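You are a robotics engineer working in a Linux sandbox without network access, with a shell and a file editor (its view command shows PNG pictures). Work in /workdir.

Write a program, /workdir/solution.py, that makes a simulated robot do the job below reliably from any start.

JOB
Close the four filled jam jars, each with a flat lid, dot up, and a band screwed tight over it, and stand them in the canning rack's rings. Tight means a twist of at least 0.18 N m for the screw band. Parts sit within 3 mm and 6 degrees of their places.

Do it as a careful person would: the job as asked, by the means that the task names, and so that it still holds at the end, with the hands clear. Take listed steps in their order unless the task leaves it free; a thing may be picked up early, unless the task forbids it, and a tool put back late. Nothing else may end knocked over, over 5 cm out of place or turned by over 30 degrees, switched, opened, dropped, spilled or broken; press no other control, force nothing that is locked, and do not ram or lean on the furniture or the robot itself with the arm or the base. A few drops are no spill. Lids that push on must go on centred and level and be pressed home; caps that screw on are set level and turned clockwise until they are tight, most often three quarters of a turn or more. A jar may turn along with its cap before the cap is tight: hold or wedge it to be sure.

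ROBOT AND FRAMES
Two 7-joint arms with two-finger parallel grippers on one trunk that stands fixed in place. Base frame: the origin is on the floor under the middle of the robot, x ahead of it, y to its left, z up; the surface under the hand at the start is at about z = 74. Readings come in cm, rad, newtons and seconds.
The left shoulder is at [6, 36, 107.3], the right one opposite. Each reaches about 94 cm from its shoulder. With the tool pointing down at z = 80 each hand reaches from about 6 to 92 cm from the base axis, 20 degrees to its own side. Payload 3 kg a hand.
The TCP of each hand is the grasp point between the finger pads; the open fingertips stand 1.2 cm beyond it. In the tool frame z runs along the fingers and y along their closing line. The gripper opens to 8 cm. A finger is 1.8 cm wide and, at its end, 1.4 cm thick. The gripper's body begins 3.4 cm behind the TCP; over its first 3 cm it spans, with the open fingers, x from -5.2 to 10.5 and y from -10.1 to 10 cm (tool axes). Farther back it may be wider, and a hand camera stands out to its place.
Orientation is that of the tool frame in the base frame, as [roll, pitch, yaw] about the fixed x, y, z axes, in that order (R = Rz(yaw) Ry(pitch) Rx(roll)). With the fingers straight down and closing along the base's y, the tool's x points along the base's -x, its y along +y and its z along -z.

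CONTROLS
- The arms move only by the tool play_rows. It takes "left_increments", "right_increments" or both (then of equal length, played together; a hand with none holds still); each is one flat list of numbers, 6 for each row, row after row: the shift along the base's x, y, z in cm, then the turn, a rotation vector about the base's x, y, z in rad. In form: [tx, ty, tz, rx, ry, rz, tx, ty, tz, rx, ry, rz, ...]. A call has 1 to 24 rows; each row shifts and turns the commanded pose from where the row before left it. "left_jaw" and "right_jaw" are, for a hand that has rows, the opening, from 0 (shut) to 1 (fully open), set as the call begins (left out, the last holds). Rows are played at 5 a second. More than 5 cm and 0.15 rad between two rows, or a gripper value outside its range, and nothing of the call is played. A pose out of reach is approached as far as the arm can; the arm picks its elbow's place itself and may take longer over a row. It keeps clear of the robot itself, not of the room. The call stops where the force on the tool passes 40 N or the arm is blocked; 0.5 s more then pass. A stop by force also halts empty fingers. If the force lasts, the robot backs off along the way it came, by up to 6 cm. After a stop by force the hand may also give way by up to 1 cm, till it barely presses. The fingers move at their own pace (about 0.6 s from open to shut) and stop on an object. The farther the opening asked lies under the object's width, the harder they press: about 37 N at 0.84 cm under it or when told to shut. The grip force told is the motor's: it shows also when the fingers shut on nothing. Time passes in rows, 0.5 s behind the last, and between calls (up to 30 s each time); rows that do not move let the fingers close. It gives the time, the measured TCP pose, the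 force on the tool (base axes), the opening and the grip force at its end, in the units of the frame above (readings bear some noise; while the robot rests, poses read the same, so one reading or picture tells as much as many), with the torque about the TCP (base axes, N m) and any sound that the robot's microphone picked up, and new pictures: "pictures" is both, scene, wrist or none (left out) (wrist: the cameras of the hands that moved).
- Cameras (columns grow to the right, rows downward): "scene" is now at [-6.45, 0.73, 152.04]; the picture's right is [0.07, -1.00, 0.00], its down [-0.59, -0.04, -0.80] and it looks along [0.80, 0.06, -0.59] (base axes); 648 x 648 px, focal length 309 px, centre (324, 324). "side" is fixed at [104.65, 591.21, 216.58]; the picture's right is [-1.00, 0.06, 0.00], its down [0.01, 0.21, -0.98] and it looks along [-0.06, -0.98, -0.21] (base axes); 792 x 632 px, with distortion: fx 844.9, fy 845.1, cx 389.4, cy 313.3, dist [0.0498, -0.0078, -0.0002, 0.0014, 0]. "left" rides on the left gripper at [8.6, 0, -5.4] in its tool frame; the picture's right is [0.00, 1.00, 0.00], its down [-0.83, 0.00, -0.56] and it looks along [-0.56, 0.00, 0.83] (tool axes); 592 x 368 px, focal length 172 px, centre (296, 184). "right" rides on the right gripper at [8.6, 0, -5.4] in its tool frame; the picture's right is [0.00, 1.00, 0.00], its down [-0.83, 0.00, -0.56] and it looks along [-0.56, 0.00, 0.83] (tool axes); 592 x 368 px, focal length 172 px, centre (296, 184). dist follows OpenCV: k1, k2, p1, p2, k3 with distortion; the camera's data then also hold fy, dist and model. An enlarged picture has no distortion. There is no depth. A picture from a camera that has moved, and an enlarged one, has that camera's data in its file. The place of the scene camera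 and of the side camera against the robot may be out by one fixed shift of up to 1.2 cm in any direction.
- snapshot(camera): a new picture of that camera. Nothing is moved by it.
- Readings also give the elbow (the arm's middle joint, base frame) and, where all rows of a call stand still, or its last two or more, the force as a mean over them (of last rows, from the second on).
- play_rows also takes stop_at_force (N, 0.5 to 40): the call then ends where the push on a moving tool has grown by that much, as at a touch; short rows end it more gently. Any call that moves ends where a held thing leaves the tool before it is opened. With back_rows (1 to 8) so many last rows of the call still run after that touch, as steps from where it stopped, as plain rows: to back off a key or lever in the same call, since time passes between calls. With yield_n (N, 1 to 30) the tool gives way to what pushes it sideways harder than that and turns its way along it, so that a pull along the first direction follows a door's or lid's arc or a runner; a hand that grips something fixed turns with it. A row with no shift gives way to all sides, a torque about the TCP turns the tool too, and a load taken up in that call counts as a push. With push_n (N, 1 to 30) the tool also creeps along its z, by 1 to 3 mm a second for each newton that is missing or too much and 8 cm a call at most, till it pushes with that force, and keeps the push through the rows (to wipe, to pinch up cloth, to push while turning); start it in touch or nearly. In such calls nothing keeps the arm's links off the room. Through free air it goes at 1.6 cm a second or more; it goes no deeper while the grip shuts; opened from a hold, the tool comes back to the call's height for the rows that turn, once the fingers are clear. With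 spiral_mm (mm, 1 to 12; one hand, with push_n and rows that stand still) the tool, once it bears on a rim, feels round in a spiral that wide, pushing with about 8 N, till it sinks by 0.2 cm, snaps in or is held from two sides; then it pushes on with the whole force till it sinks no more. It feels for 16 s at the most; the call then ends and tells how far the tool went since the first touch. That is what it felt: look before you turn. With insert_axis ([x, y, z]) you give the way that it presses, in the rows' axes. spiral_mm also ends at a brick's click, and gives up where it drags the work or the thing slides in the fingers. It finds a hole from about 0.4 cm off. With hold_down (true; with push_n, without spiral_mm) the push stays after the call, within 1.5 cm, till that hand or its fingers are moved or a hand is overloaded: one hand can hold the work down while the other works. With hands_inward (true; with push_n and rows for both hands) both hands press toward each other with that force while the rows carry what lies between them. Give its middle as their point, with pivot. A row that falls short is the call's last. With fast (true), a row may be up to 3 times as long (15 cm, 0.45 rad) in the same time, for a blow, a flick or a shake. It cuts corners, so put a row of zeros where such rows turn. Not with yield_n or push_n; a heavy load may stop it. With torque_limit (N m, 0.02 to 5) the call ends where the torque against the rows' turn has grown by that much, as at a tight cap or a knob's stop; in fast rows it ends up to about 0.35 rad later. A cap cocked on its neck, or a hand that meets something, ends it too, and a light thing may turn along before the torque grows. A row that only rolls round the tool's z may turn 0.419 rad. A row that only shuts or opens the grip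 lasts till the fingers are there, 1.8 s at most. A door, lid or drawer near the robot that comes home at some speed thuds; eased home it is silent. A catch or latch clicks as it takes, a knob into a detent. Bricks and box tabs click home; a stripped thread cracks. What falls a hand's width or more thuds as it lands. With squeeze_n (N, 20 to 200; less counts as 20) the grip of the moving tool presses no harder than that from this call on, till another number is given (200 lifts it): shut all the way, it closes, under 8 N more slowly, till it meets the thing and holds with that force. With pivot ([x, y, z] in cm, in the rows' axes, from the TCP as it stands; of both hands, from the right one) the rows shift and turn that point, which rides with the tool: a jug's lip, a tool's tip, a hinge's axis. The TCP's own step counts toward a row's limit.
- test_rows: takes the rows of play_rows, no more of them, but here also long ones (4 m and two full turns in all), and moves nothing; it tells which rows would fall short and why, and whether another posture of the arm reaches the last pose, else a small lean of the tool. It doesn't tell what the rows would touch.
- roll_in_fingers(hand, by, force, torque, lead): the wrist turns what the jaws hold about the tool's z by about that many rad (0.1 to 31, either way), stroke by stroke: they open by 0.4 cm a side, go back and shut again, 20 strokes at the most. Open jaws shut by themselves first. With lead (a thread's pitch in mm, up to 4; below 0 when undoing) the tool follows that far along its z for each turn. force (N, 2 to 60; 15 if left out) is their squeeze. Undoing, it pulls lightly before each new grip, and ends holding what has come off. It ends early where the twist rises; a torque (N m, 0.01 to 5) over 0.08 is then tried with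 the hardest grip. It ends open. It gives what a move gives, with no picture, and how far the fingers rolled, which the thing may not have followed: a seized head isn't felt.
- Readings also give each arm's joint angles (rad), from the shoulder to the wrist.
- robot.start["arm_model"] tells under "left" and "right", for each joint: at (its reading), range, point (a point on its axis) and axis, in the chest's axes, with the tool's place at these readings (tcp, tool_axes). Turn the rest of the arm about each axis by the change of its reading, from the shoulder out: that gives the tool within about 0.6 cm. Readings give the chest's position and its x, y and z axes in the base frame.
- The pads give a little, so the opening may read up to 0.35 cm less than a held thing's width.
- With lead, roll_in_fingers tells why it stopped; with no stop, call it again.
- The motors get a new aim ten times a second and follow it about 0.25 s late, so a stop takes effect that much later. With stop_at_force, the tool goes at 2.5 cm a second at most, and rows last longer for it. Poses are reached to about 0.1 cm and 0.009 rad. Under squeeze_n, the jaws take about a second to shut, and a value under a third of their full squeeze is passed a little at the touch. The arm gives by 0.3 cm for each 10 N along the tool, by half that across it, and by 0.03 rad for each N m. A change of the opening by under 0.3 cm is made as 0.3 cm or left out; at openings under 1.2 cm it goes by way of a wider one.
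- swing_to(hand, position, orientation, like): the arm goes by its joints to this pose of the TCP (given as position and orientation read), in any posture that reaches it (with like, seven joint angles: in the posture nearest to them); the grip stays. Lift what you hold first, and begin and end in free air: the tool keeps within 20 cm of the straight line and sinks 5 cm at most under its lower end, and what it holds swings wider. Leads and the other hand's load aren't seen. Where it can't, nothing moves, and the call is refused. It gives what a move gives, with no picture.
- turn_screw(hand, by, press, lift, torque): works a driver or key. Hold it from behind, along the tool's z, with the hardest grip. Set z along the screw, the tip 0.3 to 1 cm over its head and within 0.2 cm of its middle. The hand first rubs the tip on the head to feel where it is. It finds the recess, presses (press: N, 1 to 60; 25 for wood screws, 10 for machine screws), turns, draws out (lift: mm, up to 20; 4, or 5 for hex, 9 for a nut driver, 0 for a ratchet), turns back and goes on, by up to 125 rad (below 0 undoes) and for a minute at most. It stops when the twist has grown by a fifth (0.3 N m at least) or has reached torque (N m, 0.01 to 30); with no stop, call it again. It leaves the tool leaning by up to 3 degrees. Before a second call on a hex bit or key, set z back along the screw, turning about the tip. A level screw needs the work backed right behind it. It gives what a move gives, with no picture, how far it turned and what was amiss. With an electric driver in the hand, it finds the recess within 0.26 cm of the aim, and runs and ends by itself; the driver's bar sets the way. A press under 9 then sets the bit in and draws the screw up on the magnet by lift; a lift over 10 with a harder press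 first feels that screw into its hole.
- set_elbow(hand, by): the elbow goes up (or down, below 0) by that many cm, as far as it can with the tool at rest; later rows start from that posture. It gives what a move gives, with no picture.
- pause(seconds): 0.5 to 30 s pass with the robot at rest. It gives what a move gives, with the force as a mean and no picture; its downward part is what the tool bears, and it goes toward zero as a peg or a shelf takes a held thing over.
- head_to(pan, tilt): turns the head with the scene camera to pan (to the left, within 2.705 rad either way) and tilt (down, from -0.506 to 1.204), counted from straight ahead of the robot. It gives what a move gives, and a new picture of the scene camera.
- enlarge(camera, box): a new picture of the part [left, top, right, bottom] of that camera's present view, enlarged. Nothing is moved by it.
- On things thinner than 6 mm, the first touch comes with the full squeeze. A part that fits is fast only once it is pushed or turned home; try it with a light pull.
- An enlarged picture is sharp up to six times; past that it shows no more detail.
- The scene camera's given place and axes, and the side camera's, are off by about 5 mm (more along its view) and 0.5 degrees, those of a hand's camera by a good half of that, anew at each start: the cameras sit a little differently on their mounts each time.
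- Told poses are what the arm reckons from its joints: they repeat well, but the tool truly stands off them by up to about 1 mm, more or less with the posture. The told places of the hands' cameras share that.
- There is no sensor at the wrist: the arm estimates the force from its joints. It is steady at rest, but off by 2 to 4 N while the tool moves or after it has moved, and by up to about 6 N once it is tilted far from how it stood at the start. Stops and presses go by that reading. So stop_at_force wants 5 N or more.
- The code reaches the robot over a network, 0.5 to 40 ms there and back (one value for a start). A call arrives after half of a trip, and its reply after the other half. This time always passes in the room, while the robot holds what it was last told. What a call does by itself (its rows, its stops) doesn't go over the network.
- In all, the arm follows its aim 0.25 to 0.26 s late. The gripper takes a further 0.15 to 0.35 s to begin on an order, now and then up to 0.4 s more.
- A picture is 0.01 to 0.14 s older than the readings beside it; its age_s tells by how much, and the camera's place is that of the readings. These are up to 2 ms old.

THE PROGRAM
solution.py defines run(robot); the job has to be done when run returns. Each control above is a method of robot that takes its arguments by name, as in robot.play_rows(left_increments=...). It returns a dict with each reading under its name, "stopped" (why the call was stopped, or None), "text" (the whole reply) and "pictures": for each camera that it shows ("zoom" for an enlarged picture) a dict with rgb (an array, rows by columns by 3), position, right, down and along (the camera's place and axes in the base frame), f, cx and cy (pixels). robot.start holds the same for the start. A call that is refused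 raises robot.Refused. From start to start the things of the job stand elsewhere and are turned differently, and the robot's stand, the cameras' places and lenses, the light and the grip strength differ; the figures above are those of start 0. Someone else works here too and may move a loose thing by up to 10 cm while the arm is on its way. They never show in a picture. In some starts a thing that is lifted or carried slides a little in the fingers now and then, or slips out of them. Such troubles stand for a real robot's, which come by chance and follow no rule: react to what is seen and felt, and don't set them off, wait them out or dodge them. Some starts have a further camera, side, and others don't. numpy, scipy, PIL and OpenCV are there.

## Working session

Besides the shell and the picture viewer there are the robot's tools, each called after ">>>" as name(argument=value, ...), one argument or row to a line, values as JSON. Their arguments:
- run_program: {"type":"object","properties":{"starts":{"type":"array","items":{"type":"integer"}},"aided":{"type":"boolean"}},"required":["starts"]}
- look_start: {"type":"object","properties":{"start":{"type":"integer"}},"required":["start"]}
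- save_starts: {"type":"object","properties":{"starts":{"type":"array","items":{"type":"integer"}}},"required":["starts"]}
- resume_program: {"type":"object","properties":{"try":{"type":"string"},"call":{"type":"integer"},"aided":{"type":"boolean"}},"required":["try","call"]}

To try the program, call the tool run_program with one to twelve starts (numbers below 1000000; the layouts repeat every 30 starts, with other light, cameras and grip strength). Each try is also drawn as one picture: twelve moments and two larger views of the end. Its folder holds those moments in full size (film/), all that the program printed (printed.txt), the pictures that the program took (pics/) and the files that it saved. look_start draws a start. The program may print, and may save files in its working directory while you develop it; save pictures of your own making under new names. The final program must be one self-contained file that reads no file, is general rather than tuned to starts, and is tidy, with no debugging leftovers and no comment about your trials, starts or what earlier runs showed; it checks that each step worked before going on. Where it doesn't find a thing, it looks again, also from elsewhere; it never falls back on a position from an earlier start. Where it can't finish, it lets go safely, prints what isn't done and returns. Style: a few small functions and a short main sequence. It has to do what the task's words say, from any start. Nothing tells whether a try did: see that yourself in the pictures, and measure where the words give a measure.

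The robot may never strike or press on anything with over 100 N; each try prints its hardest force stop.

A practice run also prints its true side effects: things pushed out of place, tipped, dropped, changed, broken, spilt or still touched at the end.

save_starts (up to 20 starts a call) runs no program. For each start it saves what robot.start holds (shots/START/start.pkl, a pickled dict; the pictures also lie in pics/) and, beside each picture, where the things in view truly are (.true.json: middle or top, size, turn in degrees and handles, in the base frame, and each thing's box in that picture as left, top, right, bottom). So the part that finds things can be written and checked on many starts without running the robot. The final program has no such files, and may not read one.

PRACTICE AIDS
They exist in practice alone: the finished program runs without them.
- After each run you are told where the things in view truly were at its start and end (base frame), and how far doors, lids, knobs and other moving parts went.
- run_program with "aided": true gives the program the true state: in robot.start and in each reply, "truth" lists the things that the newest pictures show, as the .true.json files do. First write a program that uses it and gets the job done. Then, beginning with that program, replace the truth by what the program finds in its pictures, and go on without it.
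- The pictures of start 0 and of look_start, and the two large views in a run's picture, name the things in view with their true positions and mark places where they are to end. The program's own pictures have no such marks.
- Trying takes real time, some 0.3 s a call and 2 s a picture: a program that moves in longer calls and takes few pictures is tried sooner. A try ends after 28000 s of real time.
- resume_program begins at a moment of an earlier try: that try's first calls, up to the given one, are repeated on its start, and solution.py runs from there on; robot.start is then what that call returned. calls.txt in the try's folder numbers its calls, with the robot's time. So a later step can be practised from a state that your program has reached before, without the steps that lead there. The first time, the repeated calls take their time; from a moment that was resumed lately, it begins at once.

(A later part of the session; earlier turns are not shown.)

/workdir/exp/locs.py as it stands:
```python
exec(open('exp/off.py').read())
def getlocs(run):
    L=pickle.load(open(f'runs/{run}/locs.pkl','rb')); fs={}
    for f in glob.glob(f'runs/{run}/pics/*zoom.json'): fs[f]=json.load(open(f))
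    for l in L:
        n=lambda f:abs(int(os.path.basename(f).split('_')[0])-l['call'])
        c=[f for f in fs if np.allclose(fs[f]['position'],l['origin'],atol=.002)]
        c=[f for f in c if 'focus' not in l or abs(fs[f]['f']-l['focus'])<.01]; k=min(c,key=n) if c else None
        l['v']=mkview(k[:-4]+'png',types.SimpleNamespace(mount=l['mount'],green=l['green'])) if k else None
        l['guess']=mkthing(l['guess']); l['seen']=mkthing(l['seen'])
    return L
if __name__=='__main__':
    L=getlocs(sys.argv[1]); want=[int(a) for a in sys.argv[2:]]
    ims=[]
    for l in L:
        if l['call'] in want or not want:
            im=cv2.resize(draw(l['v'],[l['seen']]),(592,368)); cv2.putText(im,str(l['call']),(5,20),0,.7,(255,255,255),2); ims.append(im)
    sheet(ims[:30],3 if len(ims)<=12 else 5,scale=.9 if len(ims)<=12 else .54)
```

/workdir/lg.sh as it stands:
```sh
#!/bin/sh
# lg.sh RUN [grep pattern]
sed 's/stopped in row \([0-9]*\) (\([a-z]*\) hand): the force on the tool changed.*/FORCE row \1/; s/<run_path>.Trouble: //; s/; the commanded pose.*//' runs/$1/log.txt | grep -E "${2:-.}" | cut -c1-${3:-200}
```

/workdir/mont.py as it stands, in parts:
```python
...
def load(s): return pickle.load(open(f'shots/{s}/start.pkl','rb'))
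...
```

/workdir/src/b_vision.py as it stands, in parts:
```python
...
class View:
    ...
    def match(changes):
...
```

```bash
cd /workdir && ./lg.sh 030_start27 | awk '/PICK jar/{buf=""} {buf=buf"\n"$0} /TROUBLE/{print buf; exit}' | cut -c1-160 | head -24; echo; ./lg.sh 030_start20 | awk '/PICK/{buf=""} {buf=buf"\n"$0} /TROUBLE/{print buf}' | cut -c1-160; ./lg.sh 030_start20 | tail -22 | grep -v SURVEY | cut -c1-160; ./lg.sh 030_start14 | awk '/PICK/{buf=""} {buf=buf"\n"$0} /TROUBLE/{print buf}' | cut -c1-160
```

```text
[695 t1299] PICK jar[65.6, 28.4, 77.5] t90.0 m11.25 left lean 60 to [67.25 12.   81.6 ] score 11.3
[697 t1302]    seen jar[65.44, 28.48, 77.39] t90.0 m0.73 d [-0.16  0.07 -0.11]  | err [-0.03, 0.1, -0.01] t90
[700 t1305]    seen jar[65.35, 28.51, 77.43] t90.4 m0.75 d [-0.09  0.04  0.05]  | err [-0.12, 0.13, 0.06] t90
[705 t1315]   held left w 5.26 lean 60 at [66.74 27.09 78.24] miss [-0.08  0.01  0.02]
[708 t1321]    seen jar[56.82, 10.34, 89.11] t4.5 m0.53 d [-0.14  0.15  0.1 ]  | err [0.08, 0.26, 0.22] t0
[712 t1330]   felt True [66.32 11.81 79.95] sank 0.73 F [1.1, -2.8, 0.3]
[713 t1330]    seen jar[67.12, 12.07, 82.01] t1.9 m0.48 d [ 0.01 -0.01  0.03]  | err [0.01, 0.38, 0.32] t4
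[716 t1334]    seen jar[56.92, 10.27, 89.12] t4.3 m0.55 d [-0.02  0.01 -0.05]  | err [0.07, 0.19, 0.23] t1
[720 t1343]   felt True [66.5  11.51 80.02] sank 0.69 F [2.1, -2.9, -0.7]
[721 t1343]    seen jar[67.29, 11.78, 82.06] t0.7 m0.50 d [-0.03 -0.    0.03]  | err [0.13, 0.27, 0.26] t5
[724 t1346]    seen jar[56.77, 10.4, 89.04] t6.0 m0.55 d [-0.02  0.04 -0.02]  | err [0.13, 0.2, 0.25] t1
[729 t1356]   felt True [66.44 11.81 80.06] sank 0.7 F [1.6, -3.5, -0.3]
[730 t1356]    seen jar[67.25, 12.06, 82.09] t0.4 m0.48 d [-0.02 -0.03  0.03]  | err [0.13, 0.27, 0.29] t6
[733 t1359]    seen jar[56.82, 10.31, 89.13] t5.5 m0.55 d [ 0.04 -0.03 -0.01]  | err [0.14, 0.23, 0.25] t1
[737 t1368]   felt True [66.46 11.74 80.04] sank 0.72 F [1.1, -2.1, 0.1]
[738 t1368]    seen jar[67.28, 11.99, 82.08] t0.6 m0.48 d [0.   0.01 0.01]  | err [0.2, 0.22, 0.28] t6
[741 t1371]    seen jar[56.87, 10.33, 89.16] t5.6 m0.56 d [-0.03  0.01  0.  ]  | err [0.2, 0.29, 0.27] t1
[745 t1380]   felt True [66.39 11.76 80.09] sank 0.58 F [1.0, -3.4, 0.1]
[746 t1380]    seen jar[67.2, 12.08, 82.12] t0.6 m0.48 d [-0.02  0.02  0.  ]  | err [0.16, 0.27, 0.32] t7
[749 t1384]    seen jar[56.85, 10.28, 89.16] t5.7 m0.55 d [ 0.02 -0.04 -0.01]  | err [0.18, 0.22, 0.27] t1
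[753 t1392]   felt True [66.45 11.86 80.05] sank 0.61 F [1.0, -1.8, 0.6]
[754 t1392]    seen jar[67.27, 12.11, 82.11] t0.7 m0.49 d [ 0.   -0.01  0.03]  | err [0.13, 0.33, 0.31] t6
[757 t1396]    seen jar[56.88, 10.31, 89.15] t5.3 m0.56 d [ 0.02  0.05 -0.06]  | err [0.09, 0.24, 0.27] t0


[638 t1101] PICK jar[50.63, 42.13, 76.8] t88.1 m0.40 left lean 60 to [65.75 -1.5  81.6 ] score 11.1
[640 t1129]    seen jar[50.55, 42.24, 76.55] t91.2 m0.71 d [-0.08  0.11 -0.25]  | err [-0.09, -0.16, -0.08] t91
[641 t1129]   test_rows: left hand would fall short: row 2 (row 2: joint 6 at its end (1 is at the shoulder); short by 1.0 cm and 0.0 rad; another posture of th
[642 t1129]   test_rows: left hand would fall short: row 2, 3, 4, 5, 6, 7, 8, 9 (row 2: joint 6 at its end (1 is at the shoulder); short by 0.5 cm and 0.384 rad
[643 t1129]   test_rows: left hand would fall short: row 2, 3, 4, 5, 6, 7, 8, 9 (row 2: joint 6 at its end (1 is at the shoulder); short by 0.8 cm and 0.541 rad
[643 t1129] TROUBLE there is no room to grip a jar

[669 t1173] PICK jar[50.68, 42.09, 76.97] t88.6 m0.33 left lean 60 to [65.75 -1.5  81.6 ] score 11.1
[671 t1204]    seen jar[50.57, 42.26, 76.54] t91.1 m0.71 d [-0.11  0.17 -0.43]  | err [-0.07, -0.14, -0.09] t91
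[672 t1204]   test_rows: left hand would fall short: row 2 (row 2: joint 6 at its end (1 is at the shoulder); short by 0.8 cm and 0.0 rad; another posture of th
[673 t1204]   test_rows: left hand would fall short: row 2, 3, 4, 5, 6, 7, 8, 9 (row 2: joint 6 at its end (1 is at the shoulder); short by 0.6 cm and 0.401 rad
[674 t1204]   test_rows: left hand would fall short: row 1, 2, 3, 4, 5, 6, 7, 8, 9 (row 1: joint 6 at its end (1 is at the shoulder); short by 0.1 cm and 0.052 
[674 t1204] TROUBLE there is no room to grip a jar
[831 t1523]    seen band[65.77, -11.7, 81.97] t0.3 m0.93 d [-0.07 -0.   -0.04]  | err [-0.14, -0.0, -0.03] t0
[836 t1532]    play_rows {'push_n': 28, 'torque_limit': 0.25} stopped in row 5 (right hand): the torque grew by the amount asked
[836 t1532]   screw True turned 0.04 [ 66.02 -11.52  81.96] w 5.26 F [-0.5, -2.8, 3.0] Tz -0.02
[837 t1534]   screw False turned 0.6 [ 66.41 -10.85  81.91] w 5.24 F [-1.0, 6.9, 25.3] Tz 0.29
[840 t1538]    seen band[65.9, -11.53, 81.97] t0.3 m0.66 d [-0.16  0.01  0.1 ]  | err [-0.1, -0.03, -0.03] t0
[843 t1541]    seen band[65.94, -11.55, 81.98] t0.3 m0.93 d [ 0.04 -0.03  0.01]  | err [-0.06, -0.05, -0.02] t0
[848 t1550]    play_rows {'push_n': 28, 'torque_limit': 0.25} stopped in row 6 (right hand): the torque grew by the amount asked
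[848 t1550]   screw True turned 0.07 [ 66.1  -11.33  81.84] w 5.29 F [-2.7, -3.0, 3.0] Tz 0.14
[849 t1552]   screw False turned 0.6 [ 66.75 -11.22  81.84] w 5.29 F [3.8, -1.4, 24.6] Tz 0.31
[852 t1555]    seen band[66.43, -11.34, 82.04] t1.8 m0.79 d [ 0.29 -0.02  0.17]  | err [-0.09, -0.04, 0.04] t0
[855 t1558]    seen band[66.43, -11.39, 81.92] t1.0 m0.93 d [ 0.   -0.06 -0.13]  | err [-0.08, -0.1, -0.08] t0
[860 t1567] PICK jar**[66.43, -11.39, 81.6] t0.0 m0.00 left lean 0 to [70.79  7.44 82.3 ] score 9.9
[862 t1572]    seen jar**[66.39, -11.41, 81.63] t0.4 m0.78 d [-0.05 -0.02  0.03]  | err [-0.09, -0.12, 0.03] t0
[865 t1574]    seen jar**[66.37, -11.4, 81.64] t0.3 m0.78 d [-0.02  0.01  0.01]  | err [-0.13, -0.12, 0.04] t0
[870 t1584]   held left w 5.34 lean 0 at [ 66.29 -11.34  79.46] miss [-0.08  0.06  0.02]
[873 t1587]    seen ring[70.81, 7.5, 75.5] t0.0 m0.86 d [0.01 0.06 0.  ] 
[874 t1587]    seen jar**[70.53, 7.45, 89.91] t0.9 m0.48 d [-0.32 -0.07 -0.08]  | err [-0.21, -0.14, 0.01] t0
[879 t1597]   felt True [71.04  7.49 80.21] sank 1.12 F [-2.2, 0.7, -0.5]
[880 t1597]    seen jar**[70.97, 7.37, 82.29] t1.0 m0.37 d [ 0.15 -0.04 -0.02]  | err [-0.09, -0.18, -0.01] t0
[883 t1601]    seen jar**[70.86, 7.39, 82.35] t0.2 m0.71 d [ 0.06 -0.11  0.05]  | err [-0.15, -0.1, 0.05] t0
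[906 t1644] END real 2850 cpu 334

[481 t884] PICK lid[81.95, -17.59, 77.17] t1.4 m0.30 right lean 9 to [ 65.5  -12.5   81.88] score 9.4
[483 t889]    seen lid[82.08, -17.52, 76.99] t0.7 m0.97 d [ 0.13  0.07 -0.18]  | err [-0.02, -0.02, 0.01] t0
[486 t892]    seen lid[82.07, -17.4, 76.72] t1.8 m0.97 d [-0.01  0.12 -0.26]  | err [-0.03, 0.1, -0.26] t0
[491 t903]   held right w 4.58 lean 9 at [ 81.94 -17.24  77.28] miss [-0.08  0.07 -0.02]
[494 t906]    seen jar[65.31, -12.49, 81.5] t0.0 m0.70 d [-0.19  0.01 -0.1 ]  | err [-0.09, -0.09, -0.1] t0
[495 t906]    seen lid[65.91, -10.9, 89.59] t0.2 m0.93 d [-0.12 -0.09  0.18]  | err [-0.09, -0.0, 0.01] t0
[499 t916]   felt True [ 65.51 -12.07  82.86] sank 1.27 F [0.2, -0.8, 2.4]
[500 t916]    seen lid[65.32, -12.33, 82.53] t0.5 m0.92 d [-0.03  0.03  0.05]  | err [-0.08, -0.03, 0.05] t0
[503 t920]    seen lid[65.59, -12.96, 81.86] t8.9 m0.94 d [ 0.28 -0.47 -0.02]  | err [-0.09, 0.1, -0.12] t11
[503 t920] TROUBLE a lid does not sit right
```

```bash
cd /workdir && cat > exp/t23.py <<'E'
import glob,re,sys,pickle,numpy as np
np.set_printoptions(precision=2,suppress=True,linewidth=200)
R=[]
for d in sorted(glob.glob(f'runs/{sys.argv[1]}_*')):
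    Ls=pickle.load(open(d+'/locs.pkl','rb')); L={l['call']:l for l in Ls}; kind=None; bare=None; tries=[]
    T=lambda x,n:np.array(min([t for t in x['truth'] if n in t['name']],key=lambda t:np.linalg.norm(x['seen']['top']-t['centre']))['centre'])
    for l in open(d+'/log.txt'):
        m=re.match(r'\[(\d+) t',l)
        if not m: continue
        c=int(m[1])
        if m:=re.search(r'PICK (jar|lid|band)',l):
            if tries: R.append((d[9:],tries))
            kind=m[1]; tries=[]; wait=None
        if kind=='lid' and 'seen jar[' in l: bare=L[c]['seen']['top']
        if kind=='band' and 'seen jar*[' in l: J=L[c]
        if kind=='band' and (m:=re.search(r'felt .* sank (\S+)',l)): wait=float(m[1])
        elif kind=='band' and 'seen band' in l and wait is not None:
            x=L[c]; j=T(J,'jam jar')
            tries.append(dict(sank=wait,tilt=np.degrees(np.arccos(x['seen']['frame'][2,2])),lid=(T(J,'jar lid')-j)[:2],ej=(J['seen']['top']-j)[:2],eb=(bare-j)[:2],bd=(T(x,'band')-T(x,'jam jar'))[:2],z=T(x,'band')[2])); wait=None
    if tries: R.append((d[9:],tries))
for n,t in R:
    if len(t)>1:
        for k,x in enumerate(t): print(n if k==0 else ' '*len(n),'sank',x['sank'],'t',round(x['tilt'],1),'z',x['z'],'lid',x['lid'],'lidded err',x['ej'],'bare err',x['eb'],'band-jar',x['bd'])
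A=np.array([[np.linalg.norm(t[0][k]) for k in('lid','ej','eb','bd')]+[len(t)>1] for n,t in R])
print('ok  ',A[A[:,4]==0].mean(0),A[A[:,4]==0].max(0)); print('blocked',A[A[:,4]==1].mean(0))
E
python3 exp/t23.py 030;  ./lg.sh 030_start20 | sed -n '/^\[69[0-9] /,/^\[74[0-9] /p' | grep -v SURVEY | cut -c1-170 | head -20; python3 exp/locs.py 030_start27 708 713 700
```

```text
start11 sank 0.49 t 0.9 z 82.3 lid [0.  0.1] lidded err [ 0.04 -0.01] bare err [-0.05  0.02] band-jar [0.1 0.1]
        sank 0.57 t 0.7 z 82.3 lid [0.  0.1] lidded err [ 0.04 -0.02] bare err [-0.05  0.02] band-jar [0.2 0.1]
        sank 0.96 t 0.8 z 81.8 lid [0.1 0.1] lidded err [ 0.1  -0.06] bare err [-0.05  0.02] band-jar [0.1 0. ]
start16 sank 0.36 t 1.3 z 82.3 lid [0.1 0. ] lidded err [ 0.06 -0.03] bare err [0.01 0.  ] band-jar [ 0.2 -0.1]
        sank 0.4 t 1.8 z 82.3 lid [ 0.1 -0.1] lidded err [ 0.03 -0.06] bare err [0.01 0.  ] band-jar [0.2 0. ]
        sank 0.95 t 1.2 z 81.8 lid [0.1 0. ] lidded err [ 0.09 -0.07] bare err [0.01 0.  ] band-jar [ 0.1 -0.1]
start19 sank 0.62 t 1.6 z 82.3 lid [0. 0.] lidded err [0.09 0.05] bare err [0.03 0.09] band-jar [ 0.  -0.1]
        sank 1.07 t 1.7 z 81.8 lid [0. 0.] lidded err [0.13 0.05] bare err [0.03 0.09] band-jar [0.1 0.1]
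start2 sank 0.7 t 1.9 z 82.3 lid [0. 0.] lidded err [-0.02 -0.06] bare err [-0.03  0.  ] band-jar [0.1 0.1]
       sank 1.07 t 1.1 z 81.8 lid [0. 0.] lidded err [-0.03 -0.03] bare err [-0.03  0.  ] band-jar [0.  0.1]
start20 sank 0.78 t 6.3 z 82.0 lid [0. 0.] lidded err [-0.13 -0.11] bare err [-0.02 -0.01] band-jar [ 0.1 -0.1]
        sank 0.43 t 1.4 z 82.4 lid [0. 0.] lidded err [-0.11 -0.11] bare err [-0.02 -0.01] band-jar [0.2 0. ]
        sank 0.97 t 1.3 z 81.8 lid [0.1 0. ] lidded err [-0.06 -0.11] bare err [-0.02 -0.01] band-jar [0. 0.]
start27 sank 0.59 t 1.0 z 82.3 lid [ 0.  -0.1] lidded err [ 0.16 -0.03] bare err [ 0.05 -0.  ] band-jar [0.1 0. ]
        sank 0.58 t 0.4 z 82.3 lid [ 0.  -0.1] lidded err [ 0.16 -0.01] bare err [ 0.05 -0.  ] band-jar [-0.2  0. ]
        sank 0.71 t 1.6 z 82.2 lid [-0.1  0. ] lidded err [ 0.03 -0.01] bare err [ 0.05 -0.  ] band-jar [ 0.  -0.1]
        sank 0.82 t 1.6 z 82.0 lid [0. 0.] lidded err [0.12 0.  ] bare err [ 0.05 -0.  ] band-jar [-0.1 -0.2]
start7 sank 0.6 t 1.4 z 82.3 lid [0.1 0. ] lidded err [ 0.13 -0.01] bare err [0.12 0.04] band-jar [0.2 0.1]
       sank 0.33 t 1.3 z 82.5 lid [0.1 0. ] lidded err [0.19 0.06] bare err [0.12 0.04] band-jar [-0.1  0. ]
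       sank 0.63 t 1.3 z 82.3 lid [0. 0.] lidded err [ 0.14 -0.03] bare err [0.12 0.04] band-jar [0.2 0. ]
       sank 0.67 t 2.5 z 82.2 lid [0.1 0. ] lidded err [0.17 0.02] bare err [0.12 0.04] band-jar [ 0.  -0.1]
       sank 1.0 t 1.6 z 81.8 lid [ 0.  -0.1] lidded err [ 0.1  -0.04] bare err [0.12 0.04] band-jar [0.  0.1]
ok   [0.07 0.1  0.09 0.05 0.  ] [0.14 0.2  0.15 0.14 0.  ]
blocked [0.06 0.11 0.06 0.15 1.  ]
[700 t1249] PICK jar[50.5, 41.87, 76.97] t85.5 m0.41 left lean 46 to [ 65.5  -11.25  81.6 ] score 11.5
[702 t1278]    seen jar[50.56, 42.25, 76.53] t91.2 m0.69 d [ 0.06  0.37 -0.44]  | err [-0.08, -0.16, -0.1] t91
[703 t1278]   test_rows: left hand would fall short: row 6, 7, 8 (row 6: joint 2, 7 at its end (1 is at the shoulder); short by 1.0 cm and 0.576 rad; another posture of t
[704 t1278]   test_rows: left hand would fall short: row 4, 5, 6, 7, 8 (row 4: joint 2, 5 at its end (1 is at the shoulder); short by 0.3 cm and 0.14 rad; another posture
[707 t1281]    seen jar[50.56, 42.23, 76.52] t91.2 m0.70 d [-0.   -0.01 -0.01]  | err [-0.08, -0.19, -0.11] t91
[712 t1291]   held left w 5.26 lean 60 at [52.58 42.57 77.31] miss [-0.01  0.05  0.01]
[716 t1298]    seen jar[57.19, -17.97, 89.1] t2.7 m0.58 d [-0.26 -0.19 -0.03]  | err [-0.07, 0.01, 0.1] t1
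[720 t1306]   felt True [ 65.09 -11.56  80.39] sank 0.36 F [-0.5, 0.9, 3.4]
[721 t1306]    seen jar[65.55, -11.14, 81.83] t0.3 m0.51 d [ 0.08  0.02 -0.56]  | err [-0.04, 0.07, 0.13] t3
[724 t1310]    seen jar[57.21, -18.06, 88.53] t3.5 m0.59 d [-0.06 -0.01 -0.01]  | err [-0.01, 0.04, 0.14] t1
[729 t1320]   felt True [ 65.16 -11.82  80.44] sank 0.86 F [-0.4, 1.7, 2.4]
[730 t1320]    seen jar[65.68, -11.28, 81.7] t3.0 m0.54 d [ 0.09  0.12 -0.17]  | err [-0.07, 0.02, -0.1] t5
[733 t1323]    seen jar[65.21, -11.56, 81.96] t0.7 m0.48 d [-0.29 -0.31  0.36]  | err [-0.16, 0.01, 0.36] t0
[758 t1372] PICK lid[73.98, -12.59, 77.11] t1.0 m0.33 right lean 0 to [ 65.26 -11.72  81.88] score 9.9
[760 t1406]    seen lid[74.04, -12.55, 76.99] t0.5 m0.91 d [ 0.06  0.04 -0.11]  | err [-0.06, -0.05, 0.01] t0
[763 t1410]    seen lid[74.04, -12.52, 76.96] t0.3 m0.94 d [ 0.    0.03 -0.03]  | err [-0.06, -0.02, -0.02] t0
[768 t1418]   held right w 4.58 lean 0 at [ 74.11 -12.51  77.46] miss [ 0.07  0.01 -0.05]
[771 t1422]    seen jar[65.3, -11.63, 81.55] t0.0 m0.70 d [ 0.04  0.09 -0.05]  | err [-0.1, -0.03, -0.05] t0
[772 t1422]    seen lid[65.26, -11.74, 89.41] t0.4 m0.87 d [-0.01  0.05  0.  ]  | err [-0.04, -0.04, 0.03] t0
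[776 t1432]   felt True [ 65.46 -11.56  82.81] sank 1.47 F [-0.7, -3.2, 0.7]
```

View /workdir/v/a.png

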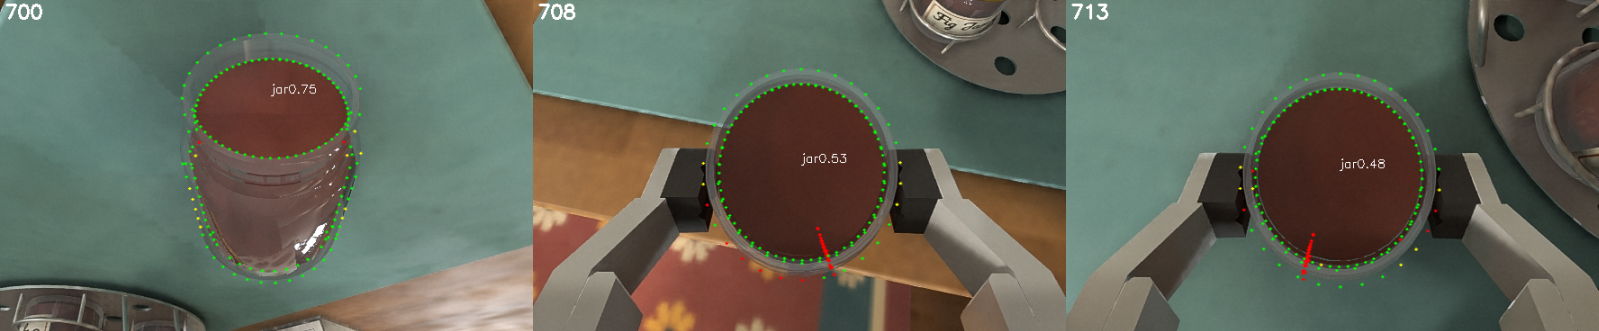

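```bash
cd /workdir && for r in 19 16 7; do ./lg.sh 030_start$r . 400| awk '/PICK/{buf=""} {buf=buf"\n"$0} /TROUBLE/{print buf; p=1; buf=""} p&&/SURVEY/{print; p=0}' | grep -v LETGO | sed 's/ t0.0//g; s/m[0-9].[0-9]*;/;/g' | cut -c1-330; echo; done; ./lg.sh 030_start18 'FORCE|force' | head -5;  ./lg.sh 030_start18 . | grep -B4 -A3 'turned 0.8' | cut -c1-190
```

```text
[446 t814] PICK lid[81.99, -12.36, 76.94] t3.4 m0.34 right lean 9 to [65.5  -8.5  81.88] score 9.4
[448 t820]    seen lid[82.04, -12.34, 76.88] t0.4 m0.96 d [ 0.06  0.02 -0.05]  | err [0.14, 0.06, -0.1] t0
[451 t822]    seen lid[82.05, -12.36, 76.97] t1.0 m0.98 d [ 0.   -0.02  0.09]  | err [0.15, 0.04, -0.01] t0
[457 t832]   held right w 4.59 lean 9 at [ 81.96 -12.29  77.49] miss [ 0.01  0.02 -0.05]
[459 t835]    play_rows {} heard: thud / stopped in row 4 (right hand): the held thing left the tool
[459 t835] TROUBLE the right arm was stopped: stopped in row 4 (right hand): the held thing left the tool
[484 t882] SURVEY rack [72.13 11.52 75.5 ] 0.58 jar**[76.74, 7.36, 82.35] ; jar**[76.48, 16.03, 82.33] ; jar[65.64, -8.54, 81.59] t1.4 ; jar[94.23, 42.17, 76.82] t89.2 ; lid[73.94, -12.38, 76.96] t1.3 ; lid[78.42, -10.83, 75.74] t0.4 ; band[77.06, -24.09, 76.16] ; band[63.84, -18.3, 76.44] m0.41


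[52 t100] PICK jar[85.08, 23.99, 81.58] t3.1 m0.64 left lean 9 to [71.75 -6.   81.6 ] score 13.1
[55 t138]    seen jar[85.06, 24.03, 81.61] t0.4 m0.72 d [-0.02  0.04  0.03]  | err [0.05, 0.01, 0.01] t0
[58 t141]    seen jar[85.05, 24.03, 81.63] t0.3 m0.72 d [-0.01  0.    0.01]  | err [0.05, 0.02, 0.03] t0
[64 t152] TROUBLE the fingers missed their grip
[89 t199] SURVEY rack [80.23  6.99 75.5 ] 0.67 jar[73.43, 34.41, 81.71] t1.5 ; jar[81.91, 42.3, 81.71] t1.3 ; jar[83.24, 33.32, 81.71] t2.0 ; jar[55.96, 14.96, 77.1] t87.9 ; lid[87.01, -9.48, 76.99] t2.5 ; lid[79.0, -9.48, 77.02] t0.7 ; lid[87.02, -17.48, 77.0] t0.9 ; lid[79.01, -17.48, 77.01] t0.5 ; band[63.93, -4.52, 76.35] ; 

[428 t798] PICK jar**[71.72, -5.57, 81.6] m4.05 right lean 34 to [84.67  2.6  82.3 ] score 12.3
[430 t803]    seen jar**[71.75, -5.42, 81.63] t0.1 m0.56 d [0.03 0.15 0.03]  | err [0.05, 0.09, 0.03] t0
[433 t806]    seen jar**[71.73, -5.48, 81.65] t3.4 m0.74 d [-0.02 -0.06  0.02]  | err [-0.04, -0.16, 0.05] t0
[439 t817]   held right w 5.33 lean 34 at [71.66 -5.09 79.76] miss [-0.   -0.    0.04]
[440 t818]    play_rows {} stopped in row 4 (right hand): the held thing left the tool
[440 t818] TROUBLE the right arm was stopped: stopped in row 4 (right hand): the held thing left the tool
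[465 t868] SURVEY rack [80.28  7.04 75.5 ] 0.58 jar**[84.69, 11.38, 82.29] ; jar**[71.7, -5.53, 81.65] ; jar[81.95, 42.34, 81.67] t1.4 ; jar[55.97, 14.9, 76.87] t90.3 ; lid[87.08, -17.46, 77.02] t3.5 ; lid[79.08, -17.46, 77.01] t1.2 ; band[84.89, -29.59, 76.77] ; band[63.8, -26.72, 76.37] m0.38


[52 t92] PICK jar[80.16, 13.97, 81.72] t1.0 m0.69 left lean 0 to [66.5  10.75 81.6 ] score 14.1
[54 t125]    seen jar[80.37, 14.1, 81.79] t5.9 m0.05 d [0.21 0.14 0.07]  | err [3.82, -3.85, 0.21] t0
[54 t125] TROUBLE a jar is not where it was
[77 t167] SURVEY rack [75.41 -3.07 75.5 ] 0.71 jar[72.38, 31.95, 81.61] t1.6 ; jar[75.73, 19.25, 81.71] t1.0 ; jar[66.02, 20.47, 81.73] t1.0 ; jar[80.68, 23.14, 81.61] t2.2 ; lid[74.1, -27.54, 77.01] t0.5 ; lid[74.14, -19.56, 76.98] t2.5 ; lid[82.15, -19.59, 76.96] t5.3 ; lid[82.13, -27.6, 76.93] t2.8 ; band[58.86, -10.72, 76.31

[733 t1349]    play_rows {'push_n': 28, 'torque_limit': 0.65} stops so far: 1, the hardest at 44 N / stopped in row 8 (right hand): the force on the tool passed its limit at 44 N (the readings are fro
[740 t1359]    play_rows {'stop_at_force': 15, 'right_jaw': 0.8374999999999999} stops so far: 1, the hardest at 44 N
[741 t1362]    play_rows {'stop_at_force': 15} stops so far: 1, the hardest at 44 N
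[742 t1362]    play_rows {'stop_at_force': 15} stops so far: 1, the hardest at 44 N
[753 t1379]    play_rows {'stop_at_force': 15, 'right_jaw': 0.8374999999999999} stops so far: 1, the hardest at 44 N
[724 t1331]    seen band[71.33, -4.96, 81.95] t0.4 m0.75 d [ 0.03 -0.01  0.1 ]  | err [-0.17, 0.05, -0.05] t0
[728 t1336]    seen band[71.43, -5.0, 81.94] t0.3 m0.92 d [ 0.09 -0.04 -0.01]  | err [-0.08, 0.01, -0.06] t0
[732 t1347]   screw False turned 0.59 [72.2  -4.84 81.93] w 5.24 F [5.8, 1.3, 29.0] Tz 0.19
[733 t1349]    play_rows {'push_n': 28, 'torque_limit': 0.65} stops so far: 1, the hardest at 44 N / stopped in row 8 (right hand): the force on the tool passed its limit at 44 N (the readin
[733 t1349]   screw False turned 0.84 [71.99 -5.48 81.9 ] w 5.24 F [-2.2, -0.4, 2.1] Tz 0.1
[734 t1350]    play_rows {'push_n': 2} stops so far: 1, the hardest at 44 N
[735 t1352]    play_rows {'right_jaw': 0.9} stops so far: 1, the hardest at 44 N
[736 t1352]    seen band[72.12, -5.81, 81.97] t0.6 m0.91 d [ 0.11 -0.35  0.14]  | err [-0.08, -0.0, -0.03] t0
```

```bash
cd /workdir && cat src/a_head.py && cat src/e_job.py
```

```text
"""Closes four jam jars and stands them in the canning rack.

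Each jar is stood on a free spot of the board, gets its lid and its band, is
screwed tight while it is pressed down, and is then carried to a ring. All
places come from the hand cameras. Lengths are in cm, angles in rad.
"""
from contextlib import suppress
from dataclasses import dataclass, replace
from functools import partial

import cv2
import numpy as np
from scipy.optimize import least_squares
from scipy.spatial.transform import Rotation

UP = np.array([0.0, 0.0, 1.0])
DOWN = np.diag([-1.0, 1.0, -1.0])
TABLE = 74.0
BOARD = TABLE + 0.8
PLATE = BOARD + 0.7

# Half sections as (radius, height), counted from the middle of the top face.
SECTION = {
    "jar": [(2.32, 0.0), (2.32, -1.3), (2.7, -2.0), (2.7, -6.5), (2.33, -6.8)],
    "lid": [(2.35, 0.0), (2.35, -0.45)],
    "band": [(2.5, 0.0), (2.65, -0.16), (2.67, -1.41)],
    "ring": [(3.0, 2.25), (3.25, 2.25)],
}
JAM = [(2.1, -0.68), (2.1, -1.3), (2.46, -2.1), (2.46, -5.7), (2.3, -6.33)]
MOUTH = [(2.1, 0.0), (2.1, -0.68)]
LIP = [(1.94, 0.0), (1.94, -0.15)]
RINGS = np.array([(x, y, 0.0) for x in (-4.41, 4.41) for y in (-4.41, 4.41)])
HOLES = np.vstack([RINGS, [(0, 0, 0)]] + [[(d, 0, 0), (0, d, 0)] for d in (-7.82, -3.61, 3.61, 7.82)])
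HANDLES = np.array([(x, y, 3.9) for x in (-10.7, 10.7) for y in np.linspace(-1.8, 1.8, 7)])

# How far over the jar's rim the top of a lid, of a tight band and of a loose band lies.
LID_RISE, TIGHT_RISE, LOOSE_RISE = 0.28, 0.4, 0.9

# The twist that a band has to resist, in N m; it is well over the least that counts as tight.
TWIST = 0.25

# The part of the table that is mapped, seen from above.
CELL = 0.25
GRID = np.stack(np.meshgrid(np.arange(48, 102, CELL), np.arange(-62, 62, CELL), 0, indexing="ij"), -1)[:, :, 0]

# How far a thing may be from where it is thought to be: three shifts, then three turns.
ANY_WAY = (0.4, 0.4, 0.3, 0.12, 0.12, 0.08)
IN_HAND = (0.3, 0.3, 0.3, 0.06, 0.06, 0.06)
LEVEL = (0.3, 0.3, 0.2, 0.0, 0.0, 0.0)
IN_PLANE = (0.3, 0.3, 0.0, 0.0, 0.0, 0.0)

# Where a thing is aimed at in turn, in the tool's axes, if it catches on an edge.
NUDGES = 0.15 * np.array([(0, 0, 0), (0, 1, 0), (0, -1, 0), (1, 0.5, 0), (-1, -0.5, 0), (1, -0.5, 0), (-1, 0.5, 0)])

MARGINS = (0.25, 0.75, 1.5)
HOVER = 7.5 * UP
RANDOM = np.random.default_rng(0)


@dataclass(frozen=True)
class Part:
    """How a kind of part is looked at and held."""
    size: float             # half the width of a close picture
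    sure: float             # the least match that counts as seen
    width: float = 0.0      # between the pads
    depth: float = 0.0      # of the pads' touch under its top
    back: tuple = (0, 0)    # of the TCP behind that touch, upright and on top of that when leaning
    give: float = 0.0       # how much higher it may be gripped
    skew: float = 0.0       # how far the closing line may be from level
    squeeze: float = 0.0
    play: float = 0.35      # how much higher than its goal the hand may stop
    slant: float = 0.06     # how far it may be tipped there
    leans: tuple = ()


PARTS = {
    "jar": Part(5.5, 0.25, 5.35, 2.5, (0.3, 0.7), 0.4, 0.1, 35, 0.35, 0.14,
                (0, 0.15, 0.3, 0.45, 0.6, 0.8, 1.05, -0.25, -0.45, -0.6)),
    "lid": Part(3.2, 0.55, 4.62, 0.15, (0.7, 0.2), 0.6, 0.3, 20, 1.1, 0.05, (0, 0.15, 0.3, 0.45, 0.6)),
    "band": Part(3.8, 0.45, 5.3, 0.55, (0.68, 0), 0.5, 0.32, 25, 0.22, 0.06, (0, 0.15, 0.3, 0.45, 0.6)),
    "ring": Part(3.0, 0.5),
}
FOOT_LEANS = (1.9, 2.1, 2.3, 2.5)   # for a lying jar that is taken by its foot


class Trouble(Exception):
    """A step did not work out; the table has to be looked at anew."""


# ------------------------------------------------------------------ geometry

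def unit(vectors):
    return vectors / np.maximum(np.linalg.norm(vectors, axis=-1, keepdims=True), 1e-9)


def turn(vector):
    return Rotation.from_rotvec(vector).as_matrix()


def tipping(start, end):
    """The shortest turn, as a rotation vector, that takes one direction to another."""
    hinge = np.cross(start, end)
    return unit(hinge) * np.arctan2(np.linalg.norm(hinge, axis=-1), end @ start)[..., None]


def spokes(count):
    angle = np.arange(count) * 2 * np.pi / count
    return np.stack([np.cos(angle), np.sin(angle), 0 * angle], 1)


def apart(one, other):
    """The distance between places as seen from above."""
    return np.linalg.norm((one - other)[..., :2], axis=-1)


@dataclass(eq=False)
class Thing:
    """A part, given by the middle of its top face and its own axes.

    A jar has one layer on it with its lid, and two with its band as well.
    """
    kind: str
    top: np.ndarray
    frame: np.ndarray
    match: float = 0.0
    layers: int = 0

    @property
    def axis(self):
        return self.frame[:, 2]

    @property
    def tilt(self):
        return np.arccos(np.clip(self.axis[2], -1, 1))

    @property
    def middle(self):
        return self.top - 3.4 * self.axis * (self.kind == "jar")

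    def at(self, points):
        return self.top + np.asarray(points) @ self.frame.T

    def over(self, place):
        """The thing moved sideways to a place."""
        return replace(self, top=np.r_[place[:2], self.top[2]])

    def reversed(self):
        """The thing in the same place, end over end."""
        return replace(self, top=self.at(SECTION[self.kind][-1][1] * UP), frame=self.frame @ DOWN)

    def surface(self, count=80):
        """Points all over the thing; of the rack, those of its handles."""
        if self.kind == "rack":
            return self.at(np.vstack([HANDLES, HANDLES * [0.94, 1.2, 1]]))
        section = np.array([(0, 0)] + SECTION[self.kind])
        line = np.linspace(section[:-1], section[1:], count // 4).reshape(-1, 1, 2)
        return self.at((line[..., :1] * spokes(count) + line[..., 1:] * UP).reshape(-1, 3))


def level(kind, top, axis=UP, **more):
    return Thing(kind, np.array(top, float), turn(tipping(UP, axis)), **more)


def cells(points):
    """The rows and columns of the map under some places."""
    index = np.round((points[..., :2] - GRID[0, 0, :2]) / CELL).astype(int)
    return tuple(np.moveaxis(np.clip(index, 0, np.subtract(GRID.shape[:2], 1)), -1, 0))


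# ----------------------------------------------------------------- the steps

def settled(thing):
    """A thing that is seen to be nearly upright, or nearly lying, taken as quite so."""
    if abs(thing.axis[2]) < 0.2:
        return replace(thing, frame=turn(tipping(UP, unit(thing.axis * [1, 1, 0]))))
    return replace(thing, frame=np.eye(3)) if thing.tilt < 0.1 else thing


def grasp(arm, place, frame, part):
    """Comes down round a part and shuts the fingers on it."""
    arm.move(place + HOVER / 2, frame, opening=part.width + 1.4, stop_at_force=15)
    arm.move(place, frame, 0.15, stop_at_force=15)
    arm.jaws(0, squeeze_n=part.squeeze)
    if abs(arm.width - part.width) > 0.3:
        raise Trouble("the fingers missed their grip")


def release(arm):
    arm.jaws(arm.width + 1.4)
    arm.load = None
    arm.move(arm.place + HOVER)


def pick(bench, plan):
    """Looks at a thing from two places and grips it; gives the plan as it then stands."""
    views = []
    for aside in 5, 0:
        arm, (place, frame) = plan.arm, plan.take
        bench.travel(arm, place + HOVER + aside * unit((arm.shoulder - place) * [1, 1, 0]), frame)
        thing, view = arm.locate(settled(plan.thing), ANY_WAY, views)
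        views.append(view)
        if thing.tilt > 1 and (other := refit(thing.reversed(), views, ANY_WAY)).match > thing.match + 0.08:
            thing = other
        plan = bench.plan(bench.note(plan.thing, settled(thing)), [plan.goal])
        if plan is None:
            raise Trouble(f"there is no room to grip a {thing.kind}")
    arm, (place, frame) = plan.arm, plan.take
    bench.travel(arm, place + HOVER, frame)
    grasp(arm, place, frame, PARTS[plan.thing.kind])
    arm.hold(plan.thing)
    arm.origin = arm.pose
    bench.things.remove(plan.thing)
    return plan


def line_up(bench, plan):
    """Looks at the held thing and at the jar or ring at its goal; gives the goal and the hand's pose there."""
    arm, goal = plan.arm, plan.goal
    bench.travel(arm, *standoff(*plan.give))
    base = bench.on(goal.top, "jar") or bench.on(goal.top, "ring")
    if base:
        centre = arm.locate(base, LEVEL if base.kind == "jar" else IN_PLANE)[0].top
        bench.note(base, base.over(centre))
        goal = goal.over(centre)
    arm.hold(arm.locate(arm.held(), IN_HAND)[0])
    frame = turn(tipping(arm.held().axis, goal.axis)) @ arm.frame
    return goal, goal.top - frame @ arm.load.top, frame


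def put(bench, plan):
    """Sets the held thing down by touch; where it catches, it is lifted and tried a little to one side."""
    arm, part = plan.arm, PARTS[plan.goal.kind]
    for nudge in NUDGES:
        goal, place, frame = line_up(bench, plan)
        place = place + nudge @ frame.T * [1, 1, 0]
        bench.travel(arm, place + HOVER, frame)
        arm.move(place + 3.0 * UP, frame, 0.15, stop_at_force=15)
        arm.move(place + (part.play + 0.8) * UP, frame, 0.15, stop_at_force=15)
        down = arm.feel(part.play + 1.5) and arm.place[2] < place[2] + part.play
        arm.hold(arm.locate(arm.held(), IN_HAND)[0])
        if down and arm.held().axis @ goal.axis > np.cos(part.slant):
            break
        arm.move(arm.place + HOVER)
    else:
        raise Trouble(f"a {goal.kind} did not come to rest at its height")
    release(arm)
    seen = arm.locate(goal, IN_HAND)[0]
    if np.linalg.norm(seen.middle - goal.middle) > 0.8 or seen.axis @ goal.axis < 0.99:
        raise Trouble(f"a {goal.kind} does not sit right")
    return goal


def carry(bench, things, goals_for):
    """Takes one of the things to one of its goals; gives it as it is left there, or None.

    What lies near the rack's far side goes first, before jars stand in its way
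    there, unless the hand has little room at it.
    """
    things = sorted(things, key=lambda thing: apart(thing.top, bench.rack.top + [8, 0, 0]) + 10 * bench.whim())
    plans = [plan for thing in things if (plan := bench.plan(thing, goals_for(thing)))]
    if plans:
        return bench.note(None, put(bench, pick(bench, max(plans, key=lambda plan: min(plan.score, 0)))))


def standing_places(bench, jar):
    worth = bench.spots(jar)[0]
    return [level("jar", top, match=worth[cells(top)], layers=jar.layers)
            for top in peaks(worth, 0.1, BOARD + 6.8)[:4]]


def lying_places(bench, jar):
    """Ways to lay a jar down so that it can then be taken by its neck."""
    room = np.minimum(bench.spots(jar)[1], 7) - apart(GRID, np.r_[68, jar.top[1:]]) / 8
    places = [level("jar", middle + 3.4 * axis, axis, layers=jar.layers)
              for middle in peaks(np.float32(room), 2.5, BOARD + 2.7)[:2] for axis in spokes(8)[2:7]]
    onward = standing_places(bench, jar)[:2]
    return [replace(place, match=plan.score) for place in places if (plan := bench.plan(place, onward))]


def stand(bench, jars):
    """Gets one of the jars upright to where both hands can work on it."""
    for jar in jars:
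        worth = bench.spots(jar)[0]
        if jar.tilt < 0.12 and worth[cells(jar.top)] > max(worth.max() - 0.6, 0):
            return bench.note(jar, level("jar", np.r_[jar.top[:2], BOARD + 6.8], layers=jar.layers))
    upright = partial(standing_places, bench)
    jar = carry(bench, jars, upright)
    if jar is None:
        lying = carry(bench, [jar for jar in jars if jar.tilt > 1], partial(lying_places, bench))
        jar = lying and carry(bench, [lying], upright)
    if jar is None:
        raise Trouble("no jar can be stood on a free spot")
    return jar


def cover(bench, jar, kind, rise):
    """Sets a lid or a band on the jar."""
    part = carry(bench, bench.all(kind), lambda _: [level(kind, jar.top + rise * UP)])
    if part is None:
        raise Trouble(f"there is no {kind} to be had")
    bench.things.remove(part)
    jar = bench.on(part.top, "jar")
    return bench.note(jar, replace(jar, layers=jar.layers + 1))


def nearer(bench, jar):
    """The arm that is nearer to the jar, and the yaw in the middle of its wrist's range there."""
    arm = min(bench.arms, key=lambda arm: apart(arm.shoulder, jar.top))
    return arm, arm.angles(jar.top, DOWN)[2]


def level_lid(bench, jar):
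    """Makes sure that the lid lies level; if it dips into the mouth, the fingertips move it toward the dip."""
    arm, middle = nearer(bench, jar)
    for _ in range(5):
        bench.travel(arm, jar.top + HOVER, tool(middle))
        lid = arm.locate(level("lid", jar.top + LID_RISE * UP), ANY_WAY)[0]
        if lid.tilt < PARTS["lid"].slant:
            return bench.note(jar, jar.over(lid.top))
        aside = np.arctan2(lid.axis[1], lid.axis[0]) - middle
        frame = tool(middle + (aside + np.pi / 2) % np.pi - np.pi / 2)
        place = np.r_[lid.top[:2], jar.top[2] + 1.3]
        bench.travel(arm, place + HOVER, frame)
        grasp(arm, place, frame, PARTS["lid"])
        arm.move(place + 0.4 * UP)
        arm.move(place + 3.7 * lid.axis * [1, 1, 0] + 0.3 * UP, within=0.15)
        release(arm)
    raise Trouble("a lid does not lie level")


def screw(arm, angle, count, limit):
    """Presses the band down and turns it clockwise; tells whether the twist reached the limit."""
    rows = np.vstack([np.zeros((3, 6)), np.tile([0, 0, 0, 0, 0, -angle / count], (count, 1))])
    return "torque" in (arm.play(rows, push_n=28, torque_limit=limit) or "")


def free_band(arm, height):
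    """Eases the push and opens the fingers; a band that clings to one is gripped and let go again."""
    arm.play(np.zeros((5, 6)), push_n=2)
    for _ in range(5):
        arm.jaws(7.2)
        band = arm.locate(level("band", np.r_[arm.place[:2], height]), [0.6, 0.6, 0.2, 0.02, 0.02, 0])[0]
        if abs((band.top - arm.place) @ arm.frame[:, 1]) < 0.6:
            arm.move(arm.place + HOVER)
            return band
        arm.jaws(0)
    raise Trouble("a band clings to a finger")


def tighten(bench, jar):
    """Screws the band down stroke by stroke, until it lies low and twice in a row resists the twist.

    The push keeps the jar from turning along until the band is tight. After that
    the strokes are short, for the pads would creep down into the gap under the band.
    """
    arm, middle = nearer(bench, jar)
    frame, band, proofs = tool(middle + 2.4), level("band", jar.top + LOOSE_RISE * UP), 0
    for _ in range(12):
        bench.travel(arm, jar.top + HOVER, frame)
        band = arm.locate(band, [0.3, 0.3, 0.3, 0.02, 0.02, 0])[0]
        jar = bench.note(jar, jar.over(band.top))
        low = band.top[2] < jar.top[2] + TIGHT_RISE + 0.2 and band.tilt < PARTS["band"].slant
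        if low and proofs >= 2:
            return jar
        grasp(arm, band.top, frame, replace(PARTS["band"], squeeze=200))
        proofs = proofs + 1 if low and screw(arm, 0.6, 12, TWIST) else 0
        screw(arm, *((0.6, 3) if proofs else (4.2, 20)), 0.65)
        band = free_band(arm, band.top[2] - 0.1)
        jar = bench.note(jar, jar.over(band.top))
    raise Trouble("a band did not get tight")


def stow(bench, jar):
    """Stands the closed jar in a free ring; the far rings are filled first."""
    rings = [ring.top for ring in bench.all("ring") if not bench.on(ring.top, "jar")]
    goals = [level("jar", top + 6.8 * UP, match=(top - bench.rack.top) @ [0.5, 0.1, 0] + 3, layers=2) for top in rings]
    if not carry(bench, [jar], lambda _: goals):
        raise Trouble("no ring can be reached")


def finish_one(bench, jars):
    """Closes and stows one of the jars; one that lay on its side is only stood up, to be looked at anew."""
    lying = [jar for jar in jars if jar.tilt > 1]
    jar = stand(bench, [jar for jar in jars if jar.layers] or jars)
    if not all(other in bench.things for other in lying):
        return
    if jar.layers == 0:
        jar = cover(bench, jar, "lid", LID_RISE)
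    if jar.layers == 1:
        jar = cover(bench, level_lid(bench, jar), "band", LOOSE_RISE)
    stow(bench, tighten(bench, jar))


def let_go(bench, arm):
    """Sets what the hand still holds back where it was taken, and rises clear."""
    with suppress(Trouble, arm.robot.Refused):
        if arm.load:
            arm.jaws(0)
        if arm.load and arm.width > 2:
            place, frame = arm.origin
            bench.travel(arm, place + HOVER, frame)
            arm.move(place + 3 * UP, frame, 0.2, stop_at_force=10)
            arm.feel(3.5)
    with suppress(Trouble, arm.robot.Refused):
        if arm.load or arm.place[2] < 86:
            release(arm)


def run(robot):
    bench, done = Bench(robot), []
    for rounds_left in range(24, -1, -1):
        try:
            bench.survey()
            done = [jar for jar in bench.all("jar") if jar.layers == 2 and bench.on(jar.top, "ring")]
            if len(done) == 4 or bench.doubt > 6 or not rounds_left:
                break
            finish_one(bench, [jar for jar in bench.all("jar") if jar not in done])
            bench.doubt = 0
        except (Trouble, robot.Refused) as trouble:
            print("Looking again:", trouble)
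            bench.doubt += 1
            for arm in bench.arms:
                let_go(bench, arm)
    if len(done) == 4:
        print("All four jars are closed and stand in the rack.")
    else:
        print(f"Not done: {4 - len(done)} of the four jars are not closed or not in the rack.")
```

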